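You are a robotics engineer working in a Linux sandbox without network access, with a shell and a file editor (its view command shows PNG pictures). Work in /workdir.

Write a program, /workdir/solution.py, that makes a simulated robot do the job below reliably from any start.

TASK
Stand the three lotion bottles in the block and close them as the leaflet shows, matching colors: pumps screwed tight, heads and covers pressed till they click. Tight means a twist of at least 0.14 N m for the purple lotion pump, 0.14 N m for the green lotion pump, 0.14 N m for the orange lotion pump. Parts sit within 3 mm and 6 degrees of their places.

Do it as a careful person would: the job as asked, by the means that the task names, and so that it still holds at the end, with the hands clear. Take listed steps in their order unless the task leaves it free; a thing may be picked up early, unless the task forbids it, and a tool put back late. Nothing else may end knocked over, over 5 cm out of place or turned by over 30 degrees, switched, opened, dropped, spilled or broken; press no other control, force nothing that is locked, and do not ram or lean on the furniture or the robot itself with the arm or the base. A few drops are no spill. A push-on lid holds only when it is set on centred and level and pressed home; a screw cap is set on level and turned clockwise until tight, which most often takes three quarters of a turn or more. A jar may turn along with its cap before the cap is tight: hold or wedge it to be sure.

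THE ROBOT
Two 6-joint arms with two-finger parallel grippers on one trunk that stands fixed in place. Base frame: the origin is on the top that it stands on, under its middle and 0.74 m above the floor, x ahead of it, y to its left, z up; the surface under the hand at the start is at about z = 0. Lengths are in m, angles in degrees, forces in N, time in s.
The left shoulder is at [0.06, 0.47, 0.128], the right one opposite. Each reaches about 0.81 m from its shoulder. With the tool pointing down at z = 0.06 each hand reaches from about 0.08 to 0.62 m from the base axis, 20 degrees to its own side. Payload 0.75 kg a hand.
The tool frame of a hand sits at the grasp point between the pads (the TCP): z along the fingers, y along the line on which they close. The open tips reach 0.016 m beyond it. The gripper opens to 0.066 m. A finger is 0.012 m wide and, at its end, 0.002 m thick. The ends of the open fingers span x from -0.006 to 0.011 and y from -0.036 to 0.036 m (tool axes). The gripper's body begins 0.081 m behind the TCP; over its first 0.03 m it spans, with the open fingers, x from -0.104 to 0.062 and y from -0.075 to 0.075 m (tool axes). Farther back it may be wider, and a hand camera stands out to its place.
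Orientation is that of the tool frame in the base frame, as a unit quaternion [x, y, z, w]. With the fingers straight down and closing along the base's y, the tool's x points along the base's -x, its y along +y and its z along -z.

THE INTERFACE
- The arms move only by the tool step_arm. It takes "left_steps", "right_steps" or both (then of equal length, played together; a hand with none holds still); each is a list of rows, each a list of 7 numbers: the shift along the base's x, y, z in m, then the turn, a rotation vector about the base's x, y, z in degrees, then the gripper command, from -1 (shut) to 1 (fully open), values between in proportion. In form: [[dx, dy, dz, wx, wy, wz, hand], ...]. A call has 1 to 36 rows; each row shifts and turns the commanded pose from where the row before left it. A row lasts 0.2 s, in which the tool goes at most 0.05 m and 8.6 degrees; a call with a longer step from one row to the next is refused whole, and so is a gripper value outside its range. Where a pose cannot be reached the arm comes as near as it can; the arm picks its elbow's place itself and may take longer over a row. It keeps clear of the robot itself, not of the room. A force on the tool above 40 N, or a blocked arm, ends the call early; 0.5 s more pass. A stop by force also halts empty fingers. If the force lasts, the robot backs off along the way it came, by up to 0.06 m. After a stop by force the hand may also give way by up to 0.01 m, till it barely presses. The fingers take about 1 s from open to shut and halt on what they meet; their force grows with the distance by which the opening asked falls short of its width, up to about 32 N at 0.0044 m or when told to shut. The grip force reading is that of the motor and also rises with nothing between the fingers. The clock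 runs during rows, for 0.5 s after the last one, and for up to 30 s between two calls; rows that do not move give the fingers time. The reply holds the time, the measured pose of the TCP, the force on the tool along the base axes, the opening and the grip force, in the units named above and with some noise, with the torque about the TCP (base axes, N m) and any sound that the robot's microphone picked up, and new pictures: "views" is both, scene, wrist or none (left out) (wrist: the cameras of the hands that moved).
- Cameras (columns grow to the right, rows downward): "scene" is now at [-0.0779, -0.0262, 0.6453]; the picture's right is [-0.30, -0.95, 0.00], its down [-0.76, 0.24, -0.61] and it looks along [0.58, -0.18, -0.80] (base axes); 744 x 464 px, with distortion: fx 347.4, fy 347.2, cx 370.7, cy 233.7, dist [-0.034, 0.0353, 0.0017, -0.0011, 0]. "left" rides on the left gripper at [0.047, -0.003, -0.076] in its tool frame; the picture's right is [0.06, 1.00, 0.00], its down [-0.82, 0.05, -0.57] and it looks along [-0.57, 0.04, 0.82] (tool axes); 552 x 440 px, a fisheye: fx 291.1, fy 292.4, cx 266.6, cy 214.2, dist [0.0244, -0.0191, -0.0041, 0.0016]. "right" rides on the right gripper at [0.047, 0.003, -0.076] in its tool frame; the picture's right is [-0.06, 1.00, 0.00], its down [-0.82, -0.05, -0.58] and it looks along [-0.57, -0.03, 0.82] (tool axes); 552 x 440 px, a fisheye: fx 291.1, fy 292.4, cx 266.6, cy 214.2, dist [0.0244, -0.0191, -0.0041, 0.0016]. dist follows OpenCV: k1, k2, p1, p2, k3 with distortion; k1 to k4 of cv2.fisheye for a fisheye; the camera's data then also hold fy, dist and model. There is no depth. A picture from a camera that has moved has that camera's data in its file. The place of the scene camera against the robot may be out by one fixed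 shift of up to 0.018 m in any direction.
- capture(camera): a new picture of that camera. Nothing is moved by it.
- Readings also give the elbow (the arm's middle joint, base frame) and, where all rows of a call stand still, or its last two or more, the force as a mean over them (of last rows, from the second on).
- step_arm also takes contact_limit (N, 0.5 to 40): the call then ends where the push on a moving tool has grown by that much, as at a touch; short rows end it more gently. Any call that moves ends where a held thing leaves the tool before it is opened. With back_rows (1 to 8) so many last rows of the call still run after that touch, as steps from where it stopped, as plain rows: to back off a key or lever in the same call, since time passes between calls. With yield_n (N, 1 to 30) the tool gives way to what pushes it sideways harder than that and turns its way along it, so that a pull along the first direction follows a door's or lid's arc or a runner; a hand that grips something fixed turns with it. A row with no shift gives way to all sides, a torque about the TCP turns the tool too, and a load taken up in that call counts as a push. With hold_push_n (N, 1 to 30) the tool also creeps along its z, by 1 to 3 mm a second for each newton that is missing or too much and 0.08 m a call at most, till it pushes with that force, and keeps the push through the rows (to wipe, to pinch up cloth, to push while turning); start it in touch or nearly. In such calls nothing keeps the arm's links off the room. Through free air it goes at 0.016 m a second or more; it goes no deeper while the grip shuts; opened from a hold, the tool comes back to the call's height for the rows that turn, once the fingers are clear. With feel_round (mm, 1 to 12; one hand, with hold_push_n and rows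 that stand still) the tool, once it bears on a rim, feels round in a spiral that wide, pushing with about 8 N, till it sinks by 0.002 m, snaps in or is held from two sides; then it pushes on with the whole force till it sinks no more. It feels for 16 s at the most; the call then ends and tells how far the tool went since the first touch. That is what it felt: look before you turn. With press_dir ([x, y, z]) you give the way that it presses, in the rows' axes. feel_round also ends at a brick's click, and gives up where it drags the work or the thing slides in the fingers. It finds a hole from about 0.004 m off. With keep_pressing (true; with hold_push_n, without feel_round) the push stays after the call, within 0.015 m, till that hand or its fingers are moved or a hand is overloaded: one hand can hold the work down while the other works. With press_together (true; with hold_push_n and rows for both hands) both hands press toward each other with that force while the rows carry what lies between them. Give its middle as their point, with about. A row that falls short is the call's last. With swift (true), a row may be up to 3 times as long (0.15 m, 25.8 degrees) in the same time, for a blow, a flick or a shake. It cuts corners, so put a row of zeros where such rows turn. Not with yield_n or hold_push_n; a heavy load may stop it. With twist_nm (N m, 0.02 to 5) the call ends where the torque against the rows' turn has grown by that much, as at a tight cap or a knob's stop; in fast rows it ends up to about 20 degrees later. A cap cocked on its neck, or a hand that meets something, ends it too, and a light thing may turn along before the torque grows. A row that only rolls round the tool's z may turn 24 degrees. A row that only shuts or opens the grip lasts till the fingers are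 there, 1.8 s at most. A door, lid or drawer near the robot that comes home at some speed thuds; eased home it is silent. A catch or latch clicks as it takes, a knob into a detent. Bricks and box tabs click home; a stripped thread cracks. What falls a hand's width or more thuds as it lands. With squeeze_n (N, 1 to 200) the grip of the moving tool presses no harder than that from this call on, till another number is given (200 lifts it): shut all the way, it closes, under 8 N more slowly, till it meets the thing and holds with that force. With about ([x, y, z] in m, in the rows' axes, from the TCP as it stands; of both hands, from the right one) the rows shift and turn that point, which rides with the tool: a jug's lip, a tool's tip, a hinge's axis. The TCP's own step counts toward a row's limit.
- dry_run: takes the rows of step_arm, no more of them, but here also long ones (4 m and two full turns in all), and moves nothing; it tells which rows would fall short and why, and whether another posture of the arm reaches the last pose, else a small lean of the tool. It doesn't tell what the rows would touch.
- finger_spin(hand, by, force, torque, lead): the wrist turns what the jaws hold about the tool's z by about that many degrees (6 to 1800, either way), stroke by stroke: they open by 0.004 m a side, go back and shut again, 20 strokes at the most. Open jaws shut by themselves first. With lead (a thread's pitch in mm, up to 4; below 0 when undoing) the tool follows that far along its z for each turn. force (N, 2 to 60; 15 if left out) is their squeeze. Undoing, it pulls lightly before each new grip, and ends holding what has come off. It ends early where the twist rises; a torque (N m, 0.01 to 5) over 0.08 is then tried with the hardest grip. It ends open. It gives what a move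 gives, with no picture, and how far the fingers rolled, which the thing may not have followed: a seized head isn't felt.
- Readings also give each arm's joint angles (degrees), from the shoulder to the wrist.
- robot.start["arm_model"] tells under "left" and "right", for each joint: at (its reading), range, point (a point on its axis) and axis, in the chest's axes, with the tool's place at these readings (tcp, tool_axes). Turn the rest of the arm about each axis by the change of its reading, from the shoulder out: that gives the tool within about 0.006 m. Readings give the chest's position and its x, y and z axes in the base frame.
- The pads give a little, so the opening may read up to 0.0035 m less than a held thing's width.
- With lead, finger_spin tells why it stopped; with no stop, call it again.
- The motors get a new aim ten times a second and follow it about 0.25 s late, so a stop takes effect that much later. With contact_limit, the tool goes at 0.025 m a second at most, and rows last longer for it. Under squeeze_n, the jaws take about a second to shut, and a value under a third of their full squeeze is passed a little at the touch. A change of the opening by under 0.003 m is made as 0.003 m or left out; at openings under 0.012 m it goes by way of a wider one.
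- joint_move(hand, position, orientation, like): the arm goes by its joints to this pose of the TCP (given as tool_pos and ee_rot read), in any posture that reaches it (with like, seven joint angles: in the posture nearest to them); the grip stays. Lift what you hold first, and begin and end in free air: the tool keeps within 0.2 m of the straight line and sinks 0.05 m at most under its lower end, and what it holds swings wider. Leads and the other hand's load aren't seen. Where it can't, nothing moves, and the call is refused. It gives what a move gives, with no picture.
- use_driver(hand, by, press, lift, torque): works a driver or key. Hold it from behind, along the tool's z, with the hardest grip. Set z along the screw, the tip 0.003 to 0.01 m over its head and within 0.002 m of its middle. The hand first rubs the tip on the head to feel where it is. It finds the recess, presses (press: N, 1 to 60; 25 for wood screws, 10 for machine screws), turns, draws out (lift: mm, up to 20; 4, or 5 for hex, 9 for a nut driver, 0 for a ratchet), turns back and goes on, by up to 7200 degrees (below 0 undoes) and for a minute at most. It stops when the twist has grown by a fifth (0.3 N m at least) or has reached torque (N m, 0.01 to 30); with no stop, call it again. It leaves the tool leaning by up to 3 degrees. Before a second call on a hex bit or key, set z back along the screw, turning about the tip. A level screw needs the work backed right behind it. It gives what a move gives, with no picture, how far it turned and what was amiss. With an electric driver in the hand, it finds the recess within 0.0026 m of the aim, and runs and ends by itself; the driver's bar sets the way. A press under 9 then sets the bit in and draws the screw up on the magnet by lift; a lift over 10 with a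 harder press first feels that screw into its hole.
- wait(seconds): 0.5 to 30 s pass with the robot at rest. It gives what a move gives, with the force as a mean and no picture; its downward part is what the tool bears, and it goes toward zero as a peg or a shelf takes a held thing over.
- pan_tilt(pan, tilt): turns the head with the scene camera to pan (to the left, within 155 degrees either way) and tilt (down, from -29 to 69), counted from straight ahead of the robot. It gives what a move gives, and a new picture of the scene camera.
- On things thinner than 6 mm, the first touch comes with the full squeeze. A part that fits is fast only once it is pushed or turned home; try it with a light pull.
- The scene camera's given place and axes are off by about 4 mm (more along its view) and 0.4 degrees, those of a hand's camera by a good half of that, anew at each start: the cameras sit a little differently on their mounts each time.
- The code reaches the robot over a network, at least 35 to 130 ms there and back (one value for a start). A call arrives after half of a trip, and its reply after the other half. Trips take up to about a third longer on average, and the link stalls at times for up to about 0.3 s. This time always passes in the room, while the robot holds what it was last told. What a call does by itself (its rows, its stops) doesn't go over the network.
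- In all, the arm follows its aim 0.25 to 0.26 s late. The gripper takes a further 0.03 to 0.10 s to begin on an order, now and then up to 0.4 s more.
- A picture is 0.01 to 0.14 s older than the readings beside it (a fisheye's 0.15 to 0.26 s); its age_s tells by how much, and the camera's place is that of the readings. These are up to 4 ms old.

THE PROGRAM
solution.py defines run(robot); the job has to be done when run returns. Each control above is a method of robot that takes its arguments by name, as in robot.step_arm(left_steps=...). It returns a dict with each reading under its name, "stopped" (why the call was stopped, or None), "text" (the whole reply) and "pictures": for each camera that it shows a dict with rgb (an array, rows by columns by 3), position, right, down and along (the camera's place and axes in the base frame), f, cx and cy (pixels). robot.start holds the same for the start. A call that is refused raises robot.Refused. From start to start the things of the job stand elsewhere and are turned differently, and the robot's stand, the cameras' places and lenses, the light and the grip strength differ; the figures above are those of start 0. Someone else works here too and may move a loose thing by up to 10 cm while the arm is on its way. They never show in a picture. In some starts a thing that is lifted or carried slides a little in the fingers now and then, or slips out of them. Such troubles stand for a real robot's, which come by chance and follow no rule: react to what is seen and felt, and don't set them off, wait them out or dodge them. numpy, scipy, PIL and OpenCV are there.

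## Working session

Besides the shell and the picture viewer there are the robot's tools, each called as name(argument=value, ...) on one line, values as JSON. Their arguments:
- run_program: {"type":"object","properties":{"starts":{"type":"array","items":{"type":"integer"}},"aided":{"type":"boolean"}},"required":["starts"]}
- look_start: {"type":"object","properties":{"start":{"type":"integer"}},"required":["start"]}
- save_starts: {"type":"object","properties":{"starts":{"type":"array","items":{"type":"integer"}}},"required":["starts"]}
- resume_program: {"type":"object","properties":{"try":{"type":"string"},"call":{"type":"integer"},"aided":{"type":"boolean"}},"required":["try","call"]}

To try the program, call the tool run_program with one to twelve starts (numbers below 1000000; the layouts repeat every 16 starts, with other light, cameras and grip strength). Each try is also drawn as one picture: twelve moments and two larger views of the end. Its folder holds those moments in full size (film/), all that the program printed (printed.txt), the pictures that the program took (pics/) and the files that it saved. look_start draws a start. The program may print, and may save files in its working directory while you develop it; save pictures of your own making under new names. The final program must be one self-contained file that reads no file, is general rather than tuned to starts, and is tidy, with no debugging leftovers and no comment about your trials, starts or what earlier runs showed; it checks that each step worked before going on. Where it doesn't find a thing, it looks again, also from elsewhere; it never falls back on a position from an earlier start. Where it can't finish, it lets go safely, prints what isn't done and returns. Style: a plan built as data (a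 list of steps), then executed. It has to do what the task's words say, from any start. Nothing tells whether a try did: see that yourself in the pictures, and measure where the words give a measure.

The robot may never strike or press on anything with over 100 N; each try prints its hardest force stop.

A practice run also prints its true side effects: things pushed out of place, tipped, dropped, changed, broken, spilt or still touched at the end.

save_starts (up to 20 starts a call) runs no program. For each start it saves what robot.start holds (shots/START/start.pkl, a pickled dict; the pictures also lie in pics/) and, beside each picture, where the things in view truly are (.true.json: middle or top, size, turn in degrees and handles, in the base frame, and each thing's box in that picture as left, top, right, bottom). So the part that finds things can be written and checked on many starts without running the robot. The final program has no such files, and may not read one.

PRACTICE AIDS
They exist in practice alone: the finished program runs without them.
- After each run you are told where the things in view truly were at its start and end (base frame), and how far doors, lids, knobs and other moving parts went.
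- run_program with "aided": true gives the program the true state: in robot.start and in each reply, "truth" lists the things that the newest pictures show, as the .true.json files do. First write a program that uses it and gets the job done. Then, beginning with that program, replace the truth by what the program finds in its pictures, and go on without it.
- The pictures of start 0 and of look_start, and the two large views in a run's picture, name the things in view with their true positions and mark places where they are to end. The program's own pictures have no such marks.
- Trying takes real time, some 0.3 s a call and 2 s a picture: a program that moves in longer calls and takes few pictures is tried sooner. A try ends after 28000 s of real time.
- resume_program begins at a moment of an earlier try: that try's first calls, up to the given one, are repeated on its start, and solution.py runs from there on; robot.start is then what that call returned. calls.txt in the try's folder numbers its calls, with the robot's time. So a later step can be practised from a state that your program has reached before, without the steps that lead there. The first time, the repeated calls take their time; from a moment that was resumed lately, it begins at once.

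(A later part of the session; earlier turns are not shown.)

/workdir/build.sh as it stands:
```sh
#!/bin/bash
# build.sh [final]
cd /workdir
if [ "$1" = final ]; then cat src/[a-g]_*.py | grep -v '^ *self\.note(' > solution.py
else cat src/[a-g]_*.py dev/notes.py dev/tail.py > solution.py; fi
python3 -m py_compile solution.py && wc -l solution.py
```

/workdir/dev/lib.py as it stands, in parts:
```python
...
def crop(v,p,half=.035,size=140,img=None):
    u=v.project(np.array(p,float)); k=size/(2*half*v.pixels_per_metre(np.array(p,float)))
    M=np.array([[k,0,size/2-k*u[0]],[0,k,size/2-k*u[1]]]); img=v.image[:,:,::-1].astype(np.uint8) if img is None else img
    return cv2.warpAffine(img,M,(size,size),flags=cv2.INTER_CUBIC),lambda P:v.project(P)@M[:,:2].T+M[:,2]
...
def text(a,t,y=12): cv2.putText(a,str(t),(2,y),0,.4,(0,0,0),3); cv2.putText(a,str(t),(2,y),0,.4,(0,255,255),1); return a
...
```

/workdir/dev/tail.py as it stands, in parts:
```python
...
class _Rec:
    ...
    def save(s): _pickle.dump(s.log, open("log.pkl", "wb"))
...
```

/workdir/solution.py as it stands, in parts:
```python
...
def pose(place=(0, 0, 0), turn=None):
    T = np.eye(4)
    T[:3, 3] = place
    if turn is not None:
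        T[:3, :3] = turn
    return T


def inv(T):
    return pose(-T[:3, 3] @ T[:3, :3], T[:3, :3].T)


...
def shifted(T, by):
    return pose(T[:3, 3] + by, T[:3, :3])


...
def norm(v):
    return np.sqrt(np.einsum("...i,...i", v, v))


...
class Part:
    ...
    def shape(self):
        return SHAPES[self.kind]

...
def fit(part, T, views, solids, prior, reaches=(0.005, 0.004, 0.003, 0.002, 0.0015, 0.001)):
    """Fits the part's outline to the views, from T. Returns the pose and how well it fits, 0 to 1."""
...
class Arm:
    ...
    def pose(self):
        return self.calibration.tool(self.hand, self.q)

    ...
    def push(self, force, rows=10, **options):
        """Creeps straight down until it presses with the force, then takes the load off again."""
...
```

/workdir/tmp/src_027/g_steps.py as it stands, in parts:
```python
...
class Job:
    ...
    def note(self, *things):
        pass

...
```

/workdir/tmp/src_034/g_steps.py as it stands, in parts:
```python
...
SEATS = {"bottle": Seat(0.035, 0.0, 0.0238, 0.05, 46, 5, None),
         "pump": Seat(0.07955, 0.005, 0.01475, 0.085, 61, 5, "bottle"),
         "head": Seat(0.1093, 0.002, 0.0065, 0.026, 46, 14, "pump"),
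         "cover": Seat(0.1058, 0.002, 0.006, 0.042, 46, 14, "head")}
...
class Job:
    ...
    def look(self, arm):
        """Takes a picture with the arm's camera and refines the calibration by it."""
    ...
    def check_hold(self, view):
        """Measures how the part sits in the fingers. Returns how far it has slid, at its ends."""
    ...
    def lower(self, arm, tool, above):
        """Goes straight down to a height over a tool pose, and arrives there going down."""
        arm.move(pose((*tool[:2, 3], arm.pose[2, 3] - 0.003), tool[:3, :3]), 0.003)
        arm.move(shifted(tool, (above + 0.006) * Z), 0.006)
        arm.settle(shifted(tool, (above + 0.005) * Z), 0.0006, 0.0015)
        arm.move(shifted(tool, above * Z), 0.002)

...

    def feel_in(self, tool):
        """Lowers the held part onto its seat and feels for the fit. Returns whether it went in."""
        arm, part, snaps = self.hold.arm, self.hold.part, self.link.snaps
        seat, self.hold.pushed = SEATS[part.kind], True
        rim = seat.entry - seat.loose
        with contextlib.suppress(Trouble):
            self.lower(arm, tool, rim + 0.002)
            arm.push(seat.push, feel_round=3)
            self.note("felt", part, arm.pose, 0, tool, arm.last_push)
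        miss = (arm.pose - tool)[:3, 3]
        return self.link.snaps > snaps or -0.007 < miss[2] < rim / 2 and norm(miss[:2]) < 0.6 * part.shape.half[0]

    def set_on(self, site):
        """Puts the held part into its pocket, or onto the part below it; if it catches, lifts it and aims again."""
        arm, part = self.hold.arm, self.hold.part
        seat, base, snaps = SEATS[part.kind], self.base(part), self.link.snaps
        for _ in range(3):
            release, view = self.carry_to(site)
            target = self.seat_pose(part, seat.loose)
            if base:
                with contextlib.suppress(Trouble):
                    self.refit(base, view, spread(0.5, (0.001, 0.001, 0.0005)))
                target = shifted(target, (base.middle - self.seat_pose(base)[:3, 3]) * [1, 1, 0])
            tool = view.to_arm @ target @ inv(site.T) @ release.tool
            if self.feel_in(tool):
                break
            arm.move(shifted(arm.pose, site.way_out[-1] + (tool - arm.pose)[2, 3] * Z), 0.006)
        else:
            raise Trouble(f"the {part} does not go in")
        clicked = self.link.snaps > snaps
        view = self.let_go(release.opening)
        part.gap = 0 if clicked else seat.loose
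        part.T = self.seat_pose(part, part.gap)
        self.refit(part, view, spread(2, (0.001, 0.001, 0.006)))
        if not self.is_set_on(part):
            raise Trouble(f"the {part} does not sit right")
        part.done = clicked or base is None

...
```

resume_program(try="034_start155", call=160, aided=true)

```text
start 155: the program ran to its end; ended at 523 s after 1 calls; force stops 0; side effects: pump engine0 is still touched; picture: runs/037_start155/film.png
truly, at the start (base frame, m): capping block middle [0.369, 0.077, 0.027], turned -88.0 degrees; purple lotion bottle middle [0.319, 0.266, 0.053], turned 31.0 degrees; green lotion bottle middle [0.174, 0.311, 0.053], turned -132.0 degrees; orange lotion bottle middle [0.446, 0.296, 0.053], turned 147.0 degrees; purple lotion pump middle [0.183, -0.067, 0.025], turned -173.0 degrees; purple pump head middle [0.136, 0.004, 0.009], turned 135.0 degrees; purple pump cover middle [0.463, -0.27, 0.015], turned -2.0 degrees; green lotion pump middle [0.458, -0.092, 0.025], turned 173.0 degrees; green pump head middle [0.233, 0.251, 0.019], turned -50.0 degrees; green pump cover middle [0.298, -0.232, 0.028], turned 19.0 degrees; orange lotion pump middle [0.336, -0.11, 0.066], turned -90.0 degrees; orange pump head middle [0.276, 0.084, 0.019], turned 4.0 degrees; orange pump cover middle [0.127, -0.173, 0.016], turned -91.0 degrees; pump rack middle [0.336, -0.11, 0.043], turned -90.0 degrees; white prep board middle [0.326, 0.09, 0.005], turned -90.0 degrees; capping leaflet middle [0.593, 0.09, 0.133], turned -90.0 degrees
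truly, at the end (base frame, m): capping block middle [0.369, 0.077, 0.027], turned -88.0 degrees; purple lotion bottle middle [0.373, 0.163, 0.063], turned -88.0 degrees; green lotion bottle middle [0.378, 0.078, 0.063], turned -88.0 degrees; orange lotion bottle middle [0.381, -0.008, 0.063], turned -88.0 degrees; purple lotion pump middle [0.373, 0.161, 0.165], turned 34.0 degrees; purple pump head middle [0.136, 0.004, 0.009], turned 135.0 degrees; purple pump cover middle [0.463, -0.27, 0.015], turned -2.0 degrees; green lotion pump middle [0.229, -0.201, 0.026], turned 89.0 degrees; green pump head middle [0.233, 0.251, 0.019], turned -50.0 degrees; green pump cover middle [0.298, -0.232, 0.028], turned 19.0 degrees; orange lotion pump middle [0.336, -0.11, 0.066], turned -90.0 degrees; orange pump head middle [0.276, 0.084, 0.019], turned 4.0 degrees; orange pump cover middle [0.127, -0.173, 0.016], turned -91.0 degrees; white prep board middle [0.326, 0.09, 0.005], turned -90.0 degrees; guest towel middle [0.296, -0.403, 0.019], its own corners [[0.24, -0.294, 0.003], [0.224, -0.432, 0.019], [0.186, -0.512, 0.007], [0.314, -0.306, 0.05]], 33% lying open; capping leaflet middle [0.593, 0.09, 0.133], turned -90.0 degrees
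time: 521.9
left_tool_pos: [0.3805, 0.1708, 0.1918]
left_ee_rot: [-0.366, 0.781, -0.18, -0.473]
left_force: [0.0, -1.2, 1.7]
left_mean force: [0.27, -0.71, 1.12]
left_torque: [-0.06, -0.04, 0.11]
left_gripper_width: 0.0289
left_gripper_force: 30.0
left_joint angles: [21.5, 26.2, 0.0, 79.6, 55.2, 100.9, 69.1]
left_elbow: [0.233, 0.4019, 0.371]
left joints allow a turn about the tool's z of: [240.0, -100.0]
{'name': 'purple lotion bottle', 'centre': [0.373, 0.163, 0.063], 'size': [0.042, 0.042, 0.085], 'yaw': -88.0, 'tilt': 0, 'foot_top_z': [0.02, 0.105]}
{'name': 'purple lotion pump', 'centre': [0.373, 0.161, 0.165], 'size': [0.03, 0.03, 0.095], 'yaw': 34.0, 'tilt': 1, 'foot_top_z': [0.117, 0.212]}
```

```bash
cd /workdir && cp tmp/final_034.py solution.py && grep -h "felt.* pump" runs/03[23]_*/dbg.txt | cut -c1-90 | awk '{print $6,$7,$8,$9,$10,$11,$12}' | tr '\n' ';'
```

```text
0 [0.0 0.2 0.8][1.7 -0.8 0.9] F;0 [2.3 -0.3 0.4][0.2 0.6 0.4] F;0 [0.3 -1.2 1.8][-0.5 0.4 0.3] F;0 [0.4 -0.3 1.7][-0.2 0.6 -0.1] F;0 [-0.3 -0.6 0.9][-0.5 0.3 -1.3] F;0 [2.3 -0.9 -0.3][0.0 -0.4 0.4] F;0 [2.9 -1.1 0.2][1.6 0.5 0.9] F;0 [1.3 2.4 0.1][1.2 -1.5 -0.0] F;0 [1.9 2.4 -1.0][-0.4 -0.6 -2.3] F;0 [0.6 1.3 1.6][-0.2 -0.4 -4.7] F;0 [1.1 1.2 1.7][0.1 0.1 -0.4] F;0 [0.8 -0.8 0.5][-0.3 0.7 2.7] F;0 [2.3 1.1 0.2][-0.8 -0.3 -4.1] F;0 [-3.0 0.9 2.3][0.2 -1.2 0.2] F;0 [-0.6 -0.4 -0.4][0.4 -0.5 -0.1] F;0 [0.7 0.6 0.5][0.3 -0.1 -0.1] F;0 [2.2 -0.6 -1.1][0.0 -0.7 1.3] F;0 [-0.9 -0.2 1.5][0.3 -0.7 -1.1] F;0 [2.9 -1.4 1.5][0.4 1.1 1.2] F;0 [0.2 -1.0 0.2][-1.0 -0.1 0.8] F;0 [-0.1 0.3 1.1][-1.2 0.7 -2.1] F;0 [-0.1 0.6 0.5][0.7 -0.7 0.2] F;0 [0.6 1.6 1.1][0.1 -0.2 0.1] F;0 [2.1 0.2 0.4][0.8 -0.4 0.5] F;0 [3.1 -0.9 0.7][-0.3 1.0 1.4] F;0 [-1.0 -0.4 0.5][-1.1 -0.4 0.8] F;0 [-0.1 -1.5 1.3][1.0 -0.7 -0.3] F;0 [-0.3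 -0.3 0.7][0.1 0.1 0.5] F;0 [-2.6 2.4 1.8][0.3 -0.6 -2.6] F;0 [-0.7 0.8 1.7][-0.9 0.6 -0.4] F;0 [-0.9 -0.4 0.0][1.5 -1.2 2.0] F;0 [0.2 -3.9 1.9][1.3 -0.2 0.1] F;0 [-0.1 0.5 1.1][0.5 0.1 -0.4] F;0 [1.4 -0.7 0.1][-0.7 -0.1 0.3] F;0 [0.9 0.9 0.5][0.6 -0.0 -0.1] F;0 [0.7 -1.1 1.4][0.4 -0.2 -0.5] F;0 [0.2 -1.2 0.7][-0.8 -0.3 0.1] F;0 [-0.9 -1.7 1.2][0.7 -0.5 -0.8] F;0 [-0.8 -0.6 0.3][0.5 -1.1 -0.8] F;0 [-2.0 -0.4 1.0][-0.2 0.1 -0.2] F;0 [0.1 0.1 1.8][-0.5 0.4 0.6] F;0 [0.8 2.4 0.9][-0.7 0.3 -0.1] F;0 [0.5 2.1 0.4][0.7 -0.1 -0.1] F;0 [2.9 0.1 0.8][0.4 -0.1 -0.4] F;0 [1.4 1.3 -0.8][0.8 -0.2 0.6] F;
```

```bash
cd /workdir
for s in 146 149 157; do echo $s; grep pan_tilt runs/034_start$s/calls.txt | tr '\n' ';'; echo; ls runs/034_start$s/pics | grep png | grep -B7 scene | tr '\n' ' '; echo; done
```

```text
146
4 10.0 s pan_tilt;496 1344.8 s pan_tilt;620 1660.3 s pan_tilt;
000_left.png 000_right.png 000_scene.png 005_scene.png -- 481_left.png 495_left.png 509_right.png 515_right.png 517_right.png 529_right.png 546_right.png 549_scene.png -- 622_right.png 624_right.png 634_right.png 638_left.png 648_left.png 650_left.png 663_left.png 677_scene.png 
149
4 8.8 s pan_tilt;365 993.5 s pan_tilt;620 1590.0 s pan_tilt;
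000_left.png 000_right.png 000_scene.png 005_scene.png -- 361_left.png 372_left.png 382_left.png 392_left.png 398_left.png 400_left.png 412_left.png 414_scene.png -- 632_right.png 635_right.png 644_right.png 647_left.png 655_left.png 657_left.png 666_left.png 677_scene.png 
157
4 9.4 s pan_tilt;135 437.5 s pan_tilt;564 1542.9 s pan_tilt;
000_left.png 000_right.png 000_scene.png 005_scene.png -- 123_left.png 139_left.png 142_left.png 149_left.png 152_left.png 163_left.png 165_left.png 168_scene.png -- 551_right.png 553_right.png 563_right.png 579_right.png 585_right.png 587_right.png 605_right.png 620_scene.png 
```

```bash
cd /workdir && python3 -c "
from PIL import Image, ImageDraw
names=[(149,'398_left'),(149,'400_left'),(149,'412_left'),(149,'414_scene'),(146,'005_scene'),(146,'546_right'),(146,'549_scene'),(157,'005_scene'),(157,'165_left'),(157,'168_scene')]
im=Image.new('RGB',(480*4,380*3))
slots=[0,1,2,3,4,5,6,8,9,10]
for i,(s,n) in zip(slots,names):
    p=Image.open(f'runs/034_start{s}/pics/{n}.png').convert('RGB')
    if 'scene' in n: p=p.crop((130,20,682,460))
    p=p.resize((480,380),Image.LANCZOS)
    ImageDraw.Draw(p).text((5,5),f'{s} {n}',fill=(255,255,0))
    im.paste(p,(480*(i%4),380*(i//4)))
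im.save('tmp/m1.png')
"
```

```text
(no output)
```

View /workdir/tmp/m1.png

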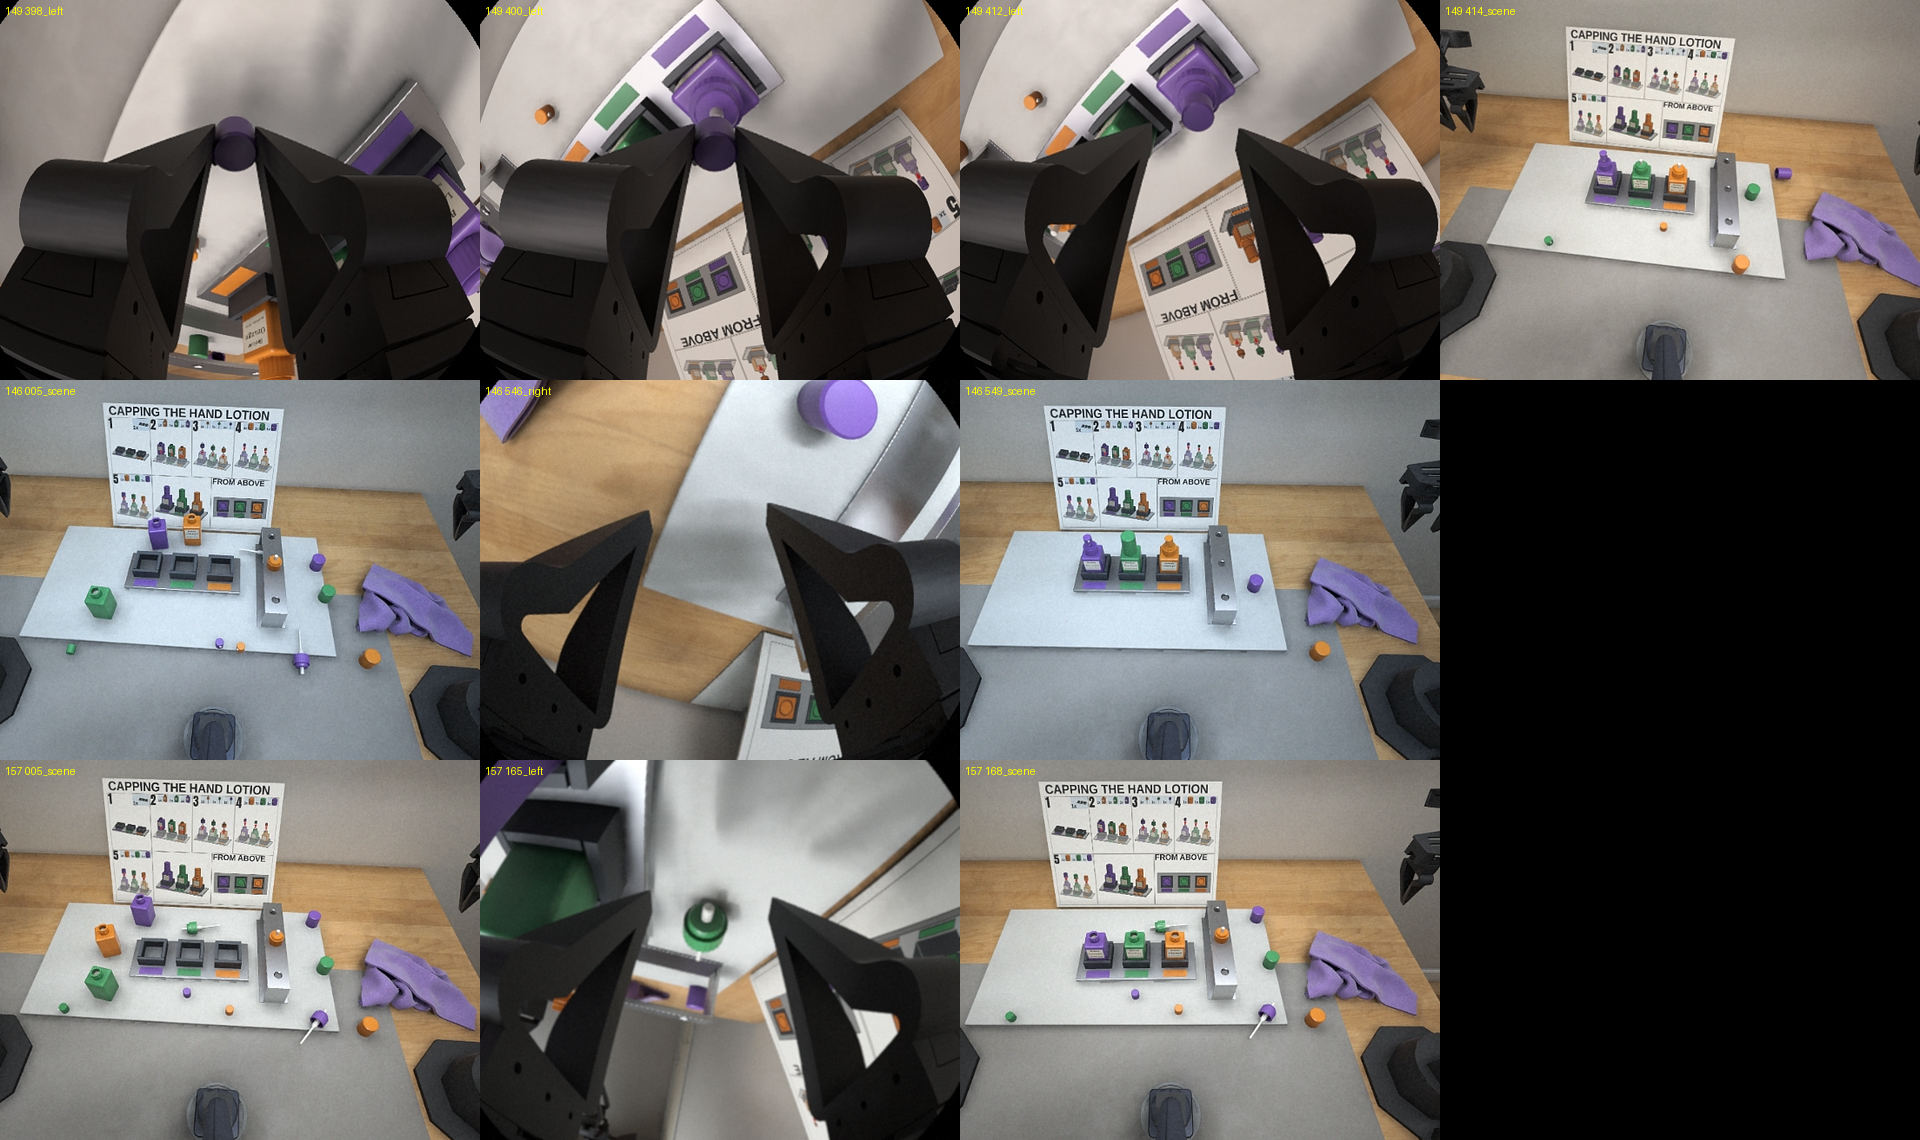

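```bash
cd /workdir && cat dev/misaim.py; python3 - <<'EOF'
p='src/g_steps.py'
s=open(p).read()
a=s.index('    def feel_in(self, tool):')
b=s.index('    def set_on(self, site):')
new='''    def feel_in(self, tool):
        """Lowers the held part onto its seat and feels for the fit. Returns whether it went in."""
        hold, snaps = self.hold, self.link.snaps
        arm, part, seat = hold.arm, hold.part, SEATS[hold.part.kind]
        goal, rim = tool @ hold.grip, seat.entry - seat.loose

        def is_down():
            miss = (arm.pose @ hold.grip - goal)[:3, 3]
            return -0.007 < miss[2] < rim / 2 and norm(miss[:2]) < 0.6 * part.shape.half[0]

        with contextlib.suppress(Trouble):
            self.lower(arm, tool, rim + 0.002)
            arm.push(seat.push, feel_round=3)
            self.note("felt", part, arm.pose, 0, tool, arm.last_push)
        if part.kind == "pump" and not is_down():  # one that has only slid in the fingers would lift its bottle out
            self.check_hold(self.look(arm))
        hold.pushed = True
        return self.link.snaps > snaps or is_down()

'''
open(p,'w').write(s[:a]+new+s[b:])
EOF
cat > dev/slid.py <<'EOF'


# ---- dev only: the program believes each pump higher in the fingers than it is (as after a slide), or aims beside the neck
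_feel_in, _cases = Job.feel_in, {}
def _slid(self, tool):
    hold = self.hold
    if hold.part.kind == "pump" and hold.part.colour not in _cases:
        _cases[hold.part.colour] = k = len(_cases)
        up = (0.006, 0.010, 0.0)[k]
        goal = tool @ hold.grip
        hold.grip = hold.grip @ pose(up * Z)
        tool = goal @ inv(hold.grip)
        if k == 2:
            tool = shifted(tool, 0.0095 * X)
        r = _feel_in(self, tool)
        print("case", k, hold.part, "->", r)
        return r
    return _feel_in(self, tool)
Job.feel_in = _slid
def _stop(self, part):
    print("all pumps on"); raise SystemExit
_screw = Job.screw
def _screw2(self, part):
    _screw(self, part)
    if all(p.done for p in self.parts.values() if p.kind == "pump"): raise RuntimeError("test over")
Job.screw = _screw2
EOF
./build.sh && cat dev/slid.py >> solution.py && python3 -m py_compile solution.py
```

```text
# ---- dev only: the first insertion of each part is mis-aimed
_lower, _missed = Job.lower, set()
def _bad_lower(self, arm, tool, above):
    if self.hold and _sys._getframe(1).f_code.co_name == "set_on" and self.hold.part not in _missed:
        _missed.add(self.hold.part)
        way = unit(tool[:3, 0] * [1, 1, 0]) * (1 if len(_missed) % 2 else -1)
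        far = {"bottle": 0.007, "pump": 0.005, "head": 0.006, "cover": 0.007}[self.hold.part.kind]
        tool = shifted(tool, way * far)
    _lower(self, arm, tool, above)
Job.lower = _bad_lower
2228 solution.py
```

run_program(starts=[155,157,144], aided=true)

```text
start 155: the program ran to its end; ended at 1219 s after 439 calls; force stops 0; side effects: none; picture: runs/038_start155/film.png
truly, at the start (base frame, m): capping block middle [0.369, 0.077, 0.027], turned -88.0 degrees; purple lotion bottle middle [0.319, 0.266, 0.053], turned 31.0 degrees; green lotion bottle middle [0.174, 0.311, 0.053], turned -132.0 degrees; orange lotion bottle middle [0.446, 0.296, 0.053], turned 147.0 degrees; purple lotion pump middle [0.183, -0.067, 0.025], turned -173.0 degrees; purple pump head middle [0.136, 0.004, 0.009], turned 135.0 degrees; purple pump cover middle [0.463, -0.27, 0.015], turned -2.0 degrees; green lotion pump middle [0.458, -0.092, 0.025], turned 173.0 degrees; green pump head middle [0.233, 0.251, 0.019], turned -50.0 degrees; green pump cover middle [0.298, -0.232, 0.028], turned 19.0 degrees; orange lotion pump middle [0.336, -0.11, 0.066], turned -90.0 degrees; orange pump head middle [0.276, 0.084, 0.019], turned 4.0 degrees; orange pump cover middle [0.127, -0.173, 0.016], turned -91.0 degrees; pump rack middle [0.336, -0.11, 0.043], turned -90.0 degrees; white prep board middle [0.326, 0.09, 0.005], turned -90.0 degrees; capping leaflet middle [0.593, 0.09, 0.133], turned -90.0 degrees
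truly, at the end (base frame, m): capping block middle [0.369, 0.077, 0.027], turned -88.0 degrees; purple lotion bottle middle [0.374, 0.162, 0.063], turned -86.0 degrees; green lotion bottle middle [0.378, 0.077, 0.063], turned -86.0 degrees; orange lotion bottle middle [0.381, -0.008, 0.063], turned -88.0 degrees; purple lotion pump middle [0.374, 0.162, 0.081], turned -134.0 degrees; purple pump head middle [0.136, 0.004, 0.009], turned 135.0 degrees; purple pump cover middle [0.463, -0.27, 0.015], turned -2.0 degrees; green lotion pump middle [0.378, 0.077, 0.081], turned -91.0 degrees; green pump head middle [0.233, 0.251, 0.019], turned -50.0 degrees; green pump cover middle [0.298, -0.232, 0.028], turned 19.0 degrees; orange lotion pump middle [0.381, -0.008, 0.081], turned 86.0 degrees; orange pump head middle [0.276, 0.084, 0.019], turned 4.0 degrees; orange pump cover middle [0.127, -0.173, 0.016], turned -91.0 degrees; white prep board middle [0.326, 0.09, 0.005], turned -90.0 degrees; capping leaflet middle [0.593, 0.09, 0.133], turned -90.0 degrees; pump rack middle [0.336, -0.11, 0.043], turned -90.0 degrees
case 0 purple pump -> True
case 1 orange pump -> True
Looking again: the green pump is not in the fingers.
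Traceback (most recent call last):
  File "solution.py", line 2226, in run
    try: _run(rec)
         ~~~~^^^^^
  File "solution.py", line 2137, in run
    Job(robot).work()
    ~~~~~~~~~~~~~~~^^
  File "solution.py", line 2125, in work
    self.execute(steps)
    ~~~~~~~~~~~~^^^^^^^
  File "solution.py", line 2167, in g
    try: r = old(self, *a, **k)
             ~~~^^^^^^^^^^^^^^^
  File "solution.py", line 2111, in execute
    getattr(self, step.action)(step.part)
    ~~~~~~~~~~~~~~~~~~~~~~~~~~^^^^^^^^^^^
  File "solution.py", line 2253, in _screw2
    if all(p.done for p in self.parts.values() if p.kind == "pump"): raise RuntimeError("test over")
                                                                     ^^^^^^^^^^^^^^^^^^^^^^^^^^^^^^^
RuntimeError: test over
cpu 150 calls 440

start 157: the program ran to its end; ended at 964 s after 326 calls; force stops 0; side effects: none; picture: runs/038_start157/film.png
truly, at the start (base frame, m): capping block middle [0.316, 0.075, 0.027], turned -89.0 degrees; purple lotion bottle middle [0.433, 0.201, 0.053], turned 82.0 degrees; green lotion bottle middle [0.226, 0.248, 0.053], turned 79.0 degrees; orange lotion bottle middle [0.337, 0.264, 0.053], turned -160.0 degrees; purple lotion pump middle [0.168, -0.184, 0.025], turned -129.0 degrees; purple pump head middle [0.23, 0.074, 0.019], turned 78.0 degrees; purple pump cover middle [0.448, -0.219, 0.027], turned 76.0 degrees; green lotion pump middle [0.407, 0.057, 0.025], turned -169.0 degrees; green pump head middle [0.179, 0.324, 0.019], turned -148.0 degrees; green pump cover middle [0.311, -0.227, 0.028], turned -104.0 degrees; orange lotion pump middle [0.336, -0.11, 0.066], turned -90.0 degrees; orange pump head middle [0.195, -0.017, 0.019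], turned 73.0 degrees; orange pump cover middle [0.177, -0.294, 0.018], turned 4.0 degrees; white prep board middle [0.326, 0.09, 0.005], turned -90.0 degrees; pump rack middle [0.336, -0.11, 0.043], turned -90.0 degrees; capping leaflet middle [0.593, 0.09, 0.133], turned -90.0 degrees
truly, at the end (base frame, m): capping block middle [0.316, 0.075, 0.027], turned -89.0 degrees; purple lotion bottle middle [0.323, 0.16, 0.063], turned -89.0 degrees; green lotion bottle middle [0.324, 0.075, 0.063], turned -88.0 degrees; orange lotion bottle middle [0.326, -0.01, 0.063], turned -87.0 degrees; purple lotion pump middle [0.323, 0.16, 0.081], turned 57.0 degrees; purple pump head middle [0.23, 0.074, 0.019], turned 78.0 degrees; purple pump cover middle [0.448, -0.219, 0.027], turned 76.0 degrees; green lotion pump middle [0.324, 0.075, 0.081], turned 20.0 degrees; green pump head middle [0.179, 0.324, 0.019], turned -148.0 degrees; green pump cover middle [0.311, -0.227, 0.028], turned -104.0 degrees; orange lotion pump middle [0.326, -0.01, 0.081], turned 77.0 degrees; orange pump head middle [0.195, -0.017, 0.019], turned 73.0 degrees; orange pump cover middle [0.177, -0.294, 0.018], turned 4.0 degrees; white prep board middle [0.326, 0.09, 0.005], turned -90.0 degrees; guest towel middle [0.296, -0.403, 0.019], its own corners [[0.24, -0.293, 0.003], [0.224, -0.432, 0.019], [0.186, -0.512, 0.007], [0.312, -0.305, 0.044]], 33% lying open; capping leaflet middle [0.593, 0.09, 0.133], turned -90.0 degrees
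case 0 orange pump -> True
case 1 green pump -> True
case 2 purple pump -> False
Traceback (most recent call last):
  File "solution.py", line 2226, in run
    try: _run(rec)
         ~~~~^^^^^
  File "solution.py", line 2137, in run
    Job(robot).work()
    ~~~~~~~~~~~~~~~^^
  File "solution.py", line 2125, in work
    self.execute(steps)
    ~~~~~~~~~~~~^^^^^^^
  File "solution.py", line 2167, in g
    try: r = old(self, *a, **k)
             ~~~^^^^^^^^^^^^^^^
  File "solution.py", line 2111, in execute
    getattr(self, step.action)(step.part)
    ~~~~~~~~~~~~~~~~~~~~~~~~~~^^^^^^^^^^^
  File "solution.py", line 2253, in _screw2
    if all(p.done for p in self.parts.values() if p.kind == "pump"): raise RuntimeError("test over")
                                                                     ^^^^^^^^^^^^^^^^^^^^^^^^^^^^^^^
RuntimeError: test over
cpu 110 calls 327

start 144: the program ran to its end; ended at 1364 s after 516 calls; force stops 0; side effects: none; picture: runs/038_start144/film.png
truly, at the start (base frame, m): capping block middle [0.346, -0.01, 0.027], turned -90.0 degrees; purple lotion bottle middle [0.354, 0.173, 0.053], turned 0.0 degrees; green lotion bottle middle [0.25, 0.14, 0.053], turned 153.0 degrees; orange lotion bottle middle [0.455, 0.184, 0.053], turned 101.0 degrees; purple lotion pump middle [0.166, -0.206, 0.025], turned -126.0 degrees; purple pump head middle [0.206, -0.121, 0.019], turned 6.0 degrees; purple pump cover middle [0.508, -0.349, 0.015], turned -123.0 degrees; green lotion pump middle [0.429, -0.111, 0.025], turned -112.0 degrees; green pump head middle [0.187, 0.158, 0.019], turned 15.0 degrees; green pump cover middle [0.34, -0.339, 0.028], turned -132.0 degrees; orange lotion pump middle [0.336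, -0.21, 0.066], turned -90.0 degrees; orange pump head middle [0.26, -0.088, 0.019], turned 154.0 degrees; orange pump cover middle [0.076, -0.173, 0.018], turned -45.0 degrees; pump rack middle [0.336, -0.21, 0.043], turned -90.0 degrees; white prep board middle [0.326, -0.01, 0.005], turned -90.0 degrees; capping leaflet middle [0.599, -0.013, 0.133], turned -89.0 degrees
truly, at the end (base frame, m): capping block middle [0.346, -0.01, 0.027], turned -90.0 degrees; purple lotion bottle middle [0.355, 0.075, 0.063], turned -90.0 degrees; green lotion bottle middle [0.354, -0.01, 0.063], turned -89.0 degrees; orange lotion bottle middle [0.355, -0.095, 0.063], turned -89.0 degrees; purple lotion pump middle [0.355, 0.075, 0.081], turned 82.0 degrees; purple pump head middle [0.206, -0.121, 0.019], turned 6.0 degrees; purple pump cover middle [0.508, -0.349, 0.015], turned -123.0 degrees; green lotion pump middle [0.354, -0.01, 0.081], turned -11.0 degrees; green pump head middle [0.187, 0.158, 0.019], turned 15.0 degrees; green pump cover middle [0.34, -0.339, 0.028], turned -132.0 degrees; orange lotion pump middle [0.355, -0.095, 0.081], turned 86.0 degrees; orange pump head middle [0.26, -0.088, 0.019], turned 154.0 degrees; orange pump cover middle [0.076, -0.173, 0.018], turned -45.0 degrees; white prep board middle [0.326, -0.01, 0.005], turned -90.0 degrees; guest towel middle [0.296, -0.503, 0.019], its own corners [[0.24, -0.393, 0.003], [0.224, -0.532, 0.019], [0.186, -0.612, 0.007], [0.315, -0.406, 0.05]], 33% lying open; capping leaflet middle [0.599, -0.013, 0.133], turned -89.0 degrees
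case 0 orange pump -> True
case 1 green pump -> True
case 2 purple pump -> False
Looking again: the purple pump does not sit right.
Traceback (most recent call last):
  File "solution.py", line 2226, in run
    try: _run(rec)
         ~~~~^^^^^
  File "solution.py", line 2137, in run
    Job(robot).work()
    ~~~~~~~~~~~~~~~^^
  File "solution.py", line 2125, in work
    self.execute(steps)
    ~~~~~~~~~~~~^^^^^^^
  File "solution.py", line 2167, in g
    try: r = old(self, *a, **k)
             ~~~^^^^^^^^^^^^^^^
  File "solution.py", line 2111, in execute
    getattr(self, step.action)(step.part)
    ~~~~~~~~~~~~~~~~~~~~~~~~~~^^^^^^^^^^^
  File "solution.py", line 2253, in _screw2
    if all(p.done for p in self.parts.values() if p.kind == "pump"): raise RuntimeError("test over")
                                                                     ^^^^^^^^^^^^^^^^^^^^^^^^^^^^^^^
RuntimeError: test over
cpu 93 calls 517
```

```bash
cd /workdir && ./build.sh final && for s in 155 157 144; do echo "== $s"; grep -A4 "felt.* pump" runs/038_start$s/dbg.txt | grep -v "move\|look\|travel\|^--" | cut -c1-125; grep "trouble" runs/038_start$s/dbg.txt | cut -c1-140; done
```

```text
2128 solution.py
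== 155
168 t554 felt purple pump 0 [1.0 1.9 4.8][-1.0 0.3 1.6] F [-5.1, -1.6, 5.2] T [-0.11, -0.05, 0.13] heard None | None
169 hold purple pump q0.39 tool axes [-0.9 0.0 -0.5][0.0 0.1 0.0] w29.3
169 hold purple pump q0.62 tool axes [-3.3 0.0 1.3][0.0 0.0 0.1] w29.3
231 t714 felt orange pump 0 [-0.3 0.7 9.6][2.7 -1.5 1.4] F [-3.5, -3.7, 4.3] T [-0.05, -0.1, -0.07] heard None | None
232 hold orange pump q0.12 tool axes [0.0 -0.0 -0.0][0.0 -0.0 -0.0] w29.3
232 hold orange pump q0.46 tool axes [2.5 -0.2 9.1][-0.0 0.0 0.0] w29.3
395 t1108 felt green pump 0 [1.8 -1.1 1.0][0.1 -0.3 -0.2] F [-1.8, 2.4, 2.1] T [-0.03, -0.01, -0.01] heard None | stopped in 
398 refit green pump q0.77 [-0.3 -0.4 0.4][0.3 -0.4 0.0]
398 t1112 ===== screw green pump
332    trouble in move : the left arm was stopped: stopped in row 13 (left hand): the held thing left the tool; the commanded pose is now th
333    trouble in execute : the green pump is not in the fingers
343    trouble in travel : the left arm has no free way
362    trouble in travel : the right arm has no free way
439    ERROR trouble in execute : Traceback (most recent call last):
== 157
148 t496 felt orange pump 0 [1.5 -0.9 6.0][2.3 -1.2 -0.1] F [-3.1, -0.7, 12.4] T [-0.36, 0.18, -0.08] heard None | None
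149 hold orange pump q0.14 tool axes [0.4 0.1 0.2][0.1 -0.1 -0.0] w28.6
149 hold orange pump q0.37 tool axes [0.7 0.2 4.0][0.0 0.0 -0.0] w28.6
212 t667 felt green pump 0 [-1.5 -2.8 8.9][1.3 -0.4 -0.5] F [2.0, -2.0, 7.8] T [-0.04, 0.12, 0.09] heard None | None
213 hold green pump q0.13 tool axes [-0.1 0.1 -0.1][0.0 0.0 0.0] w28.6
213 hold green pump q0.61 tool axes [-6.6 0.1 1.8][0.0 0.0 0.1] w28.6
283 t854 felt purple pump 0 [-0.6 1.7 -0.1][0.7 -0.4 -0.2] F [1.0, -0.2, 8.3] T [-0.17, 0.0, -0.07] heard None | None
286 refit purple pump q0.85 [-0.4 0.0 0.2][0.5 -0.3 0.1]
286 t858 ===== screw purple pump
272    trouble in settle : the right hand could not be brought into place
326    ERROR trouble in execute : Traceback (most recent call last):
== 144
155 t468 felt orange pump 0 [-0.7 -0.6 6.0][1.9 -1.7 0.2] F [-0.7, -1.1, 1.7] T [0.17, -0.13, -0.02] heard None | None
156 hold orange pump q0.20 tool axes [0.4 0.2 0.2][0.1 -0.1 -0.0] w29.3
156 hold orange pump q0.46 tool axes [-0.0 0.3 4.6][0.1 0.0 -0.0] w29.3
225 t641 felt green pump 0 [-2.6 -0.3 9.3][0.0 -0.7 -1.2] F [1.2, -4.6, 2.5] T [0.11, -0.16, 0.12] heard None | None
226 hold green pump q0.20 tool axes [-0.6 0.1 -0.4][0.0 0.2 0.0] w29.3
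226 hold green pump q0.73 tool axes [-6.8 0.2 1.9][0.0 0.0 0.1] w29.3
330 t895 felt purple pump 0 [-0.2 -1.7 3.7][-0.3 1.1 2.2] F [1.6, 3.0, 13.4] T [0.12, 0.12, -0.06] heard None | None
333 refit purple pump q0.15 [-0.0 0.1 -1.6][-0.2 -0.0 -0.0]
333 t904 ===== screw purple pump
472 t1258 felt purple pump 0 [0.0 -0.5 0.5][-0.3 0.4 0.6] F [-0.7, 0.5, 2.0] T [0.02, -0.08, 0.0] heard None | stopped in row
475 refit purple pump q0.63 [0.4 -0.2 0.2][0.1 0.3 0.0]
475 t1262 ===== screw purple pump
315    trouble in settle : the left hand could not be brought into place
335    trouble in execute : the purple pump does not sit right
516    ERROR trouble in execute : Traceback (most recent call last):
```

```bash
cd /workdir && python3 dev/lint.py; awk 'length>120 {print FILENAME": "FNR}' solution.py; grep -n "note\|open(\|truth\|pickle\|import " solution.py; grep -n "  # " solution.py | cut -c1-150; cp solution.py tmp/final_039.py; cp -r src tmp/src_039
```

```text
unused local search_fixture score
unused local label_sign part
blank runs 0
2:import contextlib
3:import functools
4:import itertools
5:from dataclasses import dataclass
7:import cv2
8:import numpy as np
9:from scipy import ndimage
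10:from scipy.spatial.transform import Rotation
642:    grips: list  # height on the axis, reach of the finger tips beyond it, width; the first serves to assemble
694:    gap: float = np.inf  # how far it has yet to go down on its seat
696:    blocked: tuple = ()  # hands and poses that have failed with it
986:CAMERA, SIGHT = np.array([0.047, 0, -0.0757]), unit(np.array([-0.57, 0, 0.82]))  # in tool axes
987:SLACK = DEG * np.array([0.4, 1.3, 0.65, 1.5, 1.7, 1.5])  # by how much each joint trails its command, per N m
988:STIFFNESS = 2500  # N / m, of the hand against what it presses on
996:        self.blocked = blocked  # pairs of a hand and a pose that it could not get to
999:SETBACKS = (Trouble, ValueError, IndexError)  # the latter two arise where a fit or search has nothing to go by
1181:GUARD = 0.022  # how far the robot itself keeps a hand from mast and shoulders
1309:PAD, TIP_REACH = np.array([0.0027, 0, 0.01]), 0.016  # in tool axes: the middle between the pads, the tips' end
1559:    height: float  # of its origin over the pocket's floor
1560:    loose: float  # where it rests before it is fastened
1561:    entry: float  # where it can catch on a rim
1562:    clear: float  # where it is free of what is below
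1563:    lean: float  # the most that the hand may lean, in degrees
1564:    push: float  # the force with which it is set on
1565:    base: str  # the part that it goes on
1599:    down: np.ndarray  # where gravity pointed, in the tool's axes, when the part was last seen
1600:    pushed: bool = False  # whether it has been pushed against something since, and so may have turned
1620:    # ------------------------------------------------------------ what stands where
1660:    # ------------------------------------------------------------ moving and looking
1839:    # ------------------------------------------------------------ handling
1944:        if part.kind == "pump" and not is_down():  # one that has only slid in the fingers would lift its bottle out
1997:    # ------------------------------------------------------------ the steps of the plan
2074:    # ------------------------------------------------------------ the plan
```

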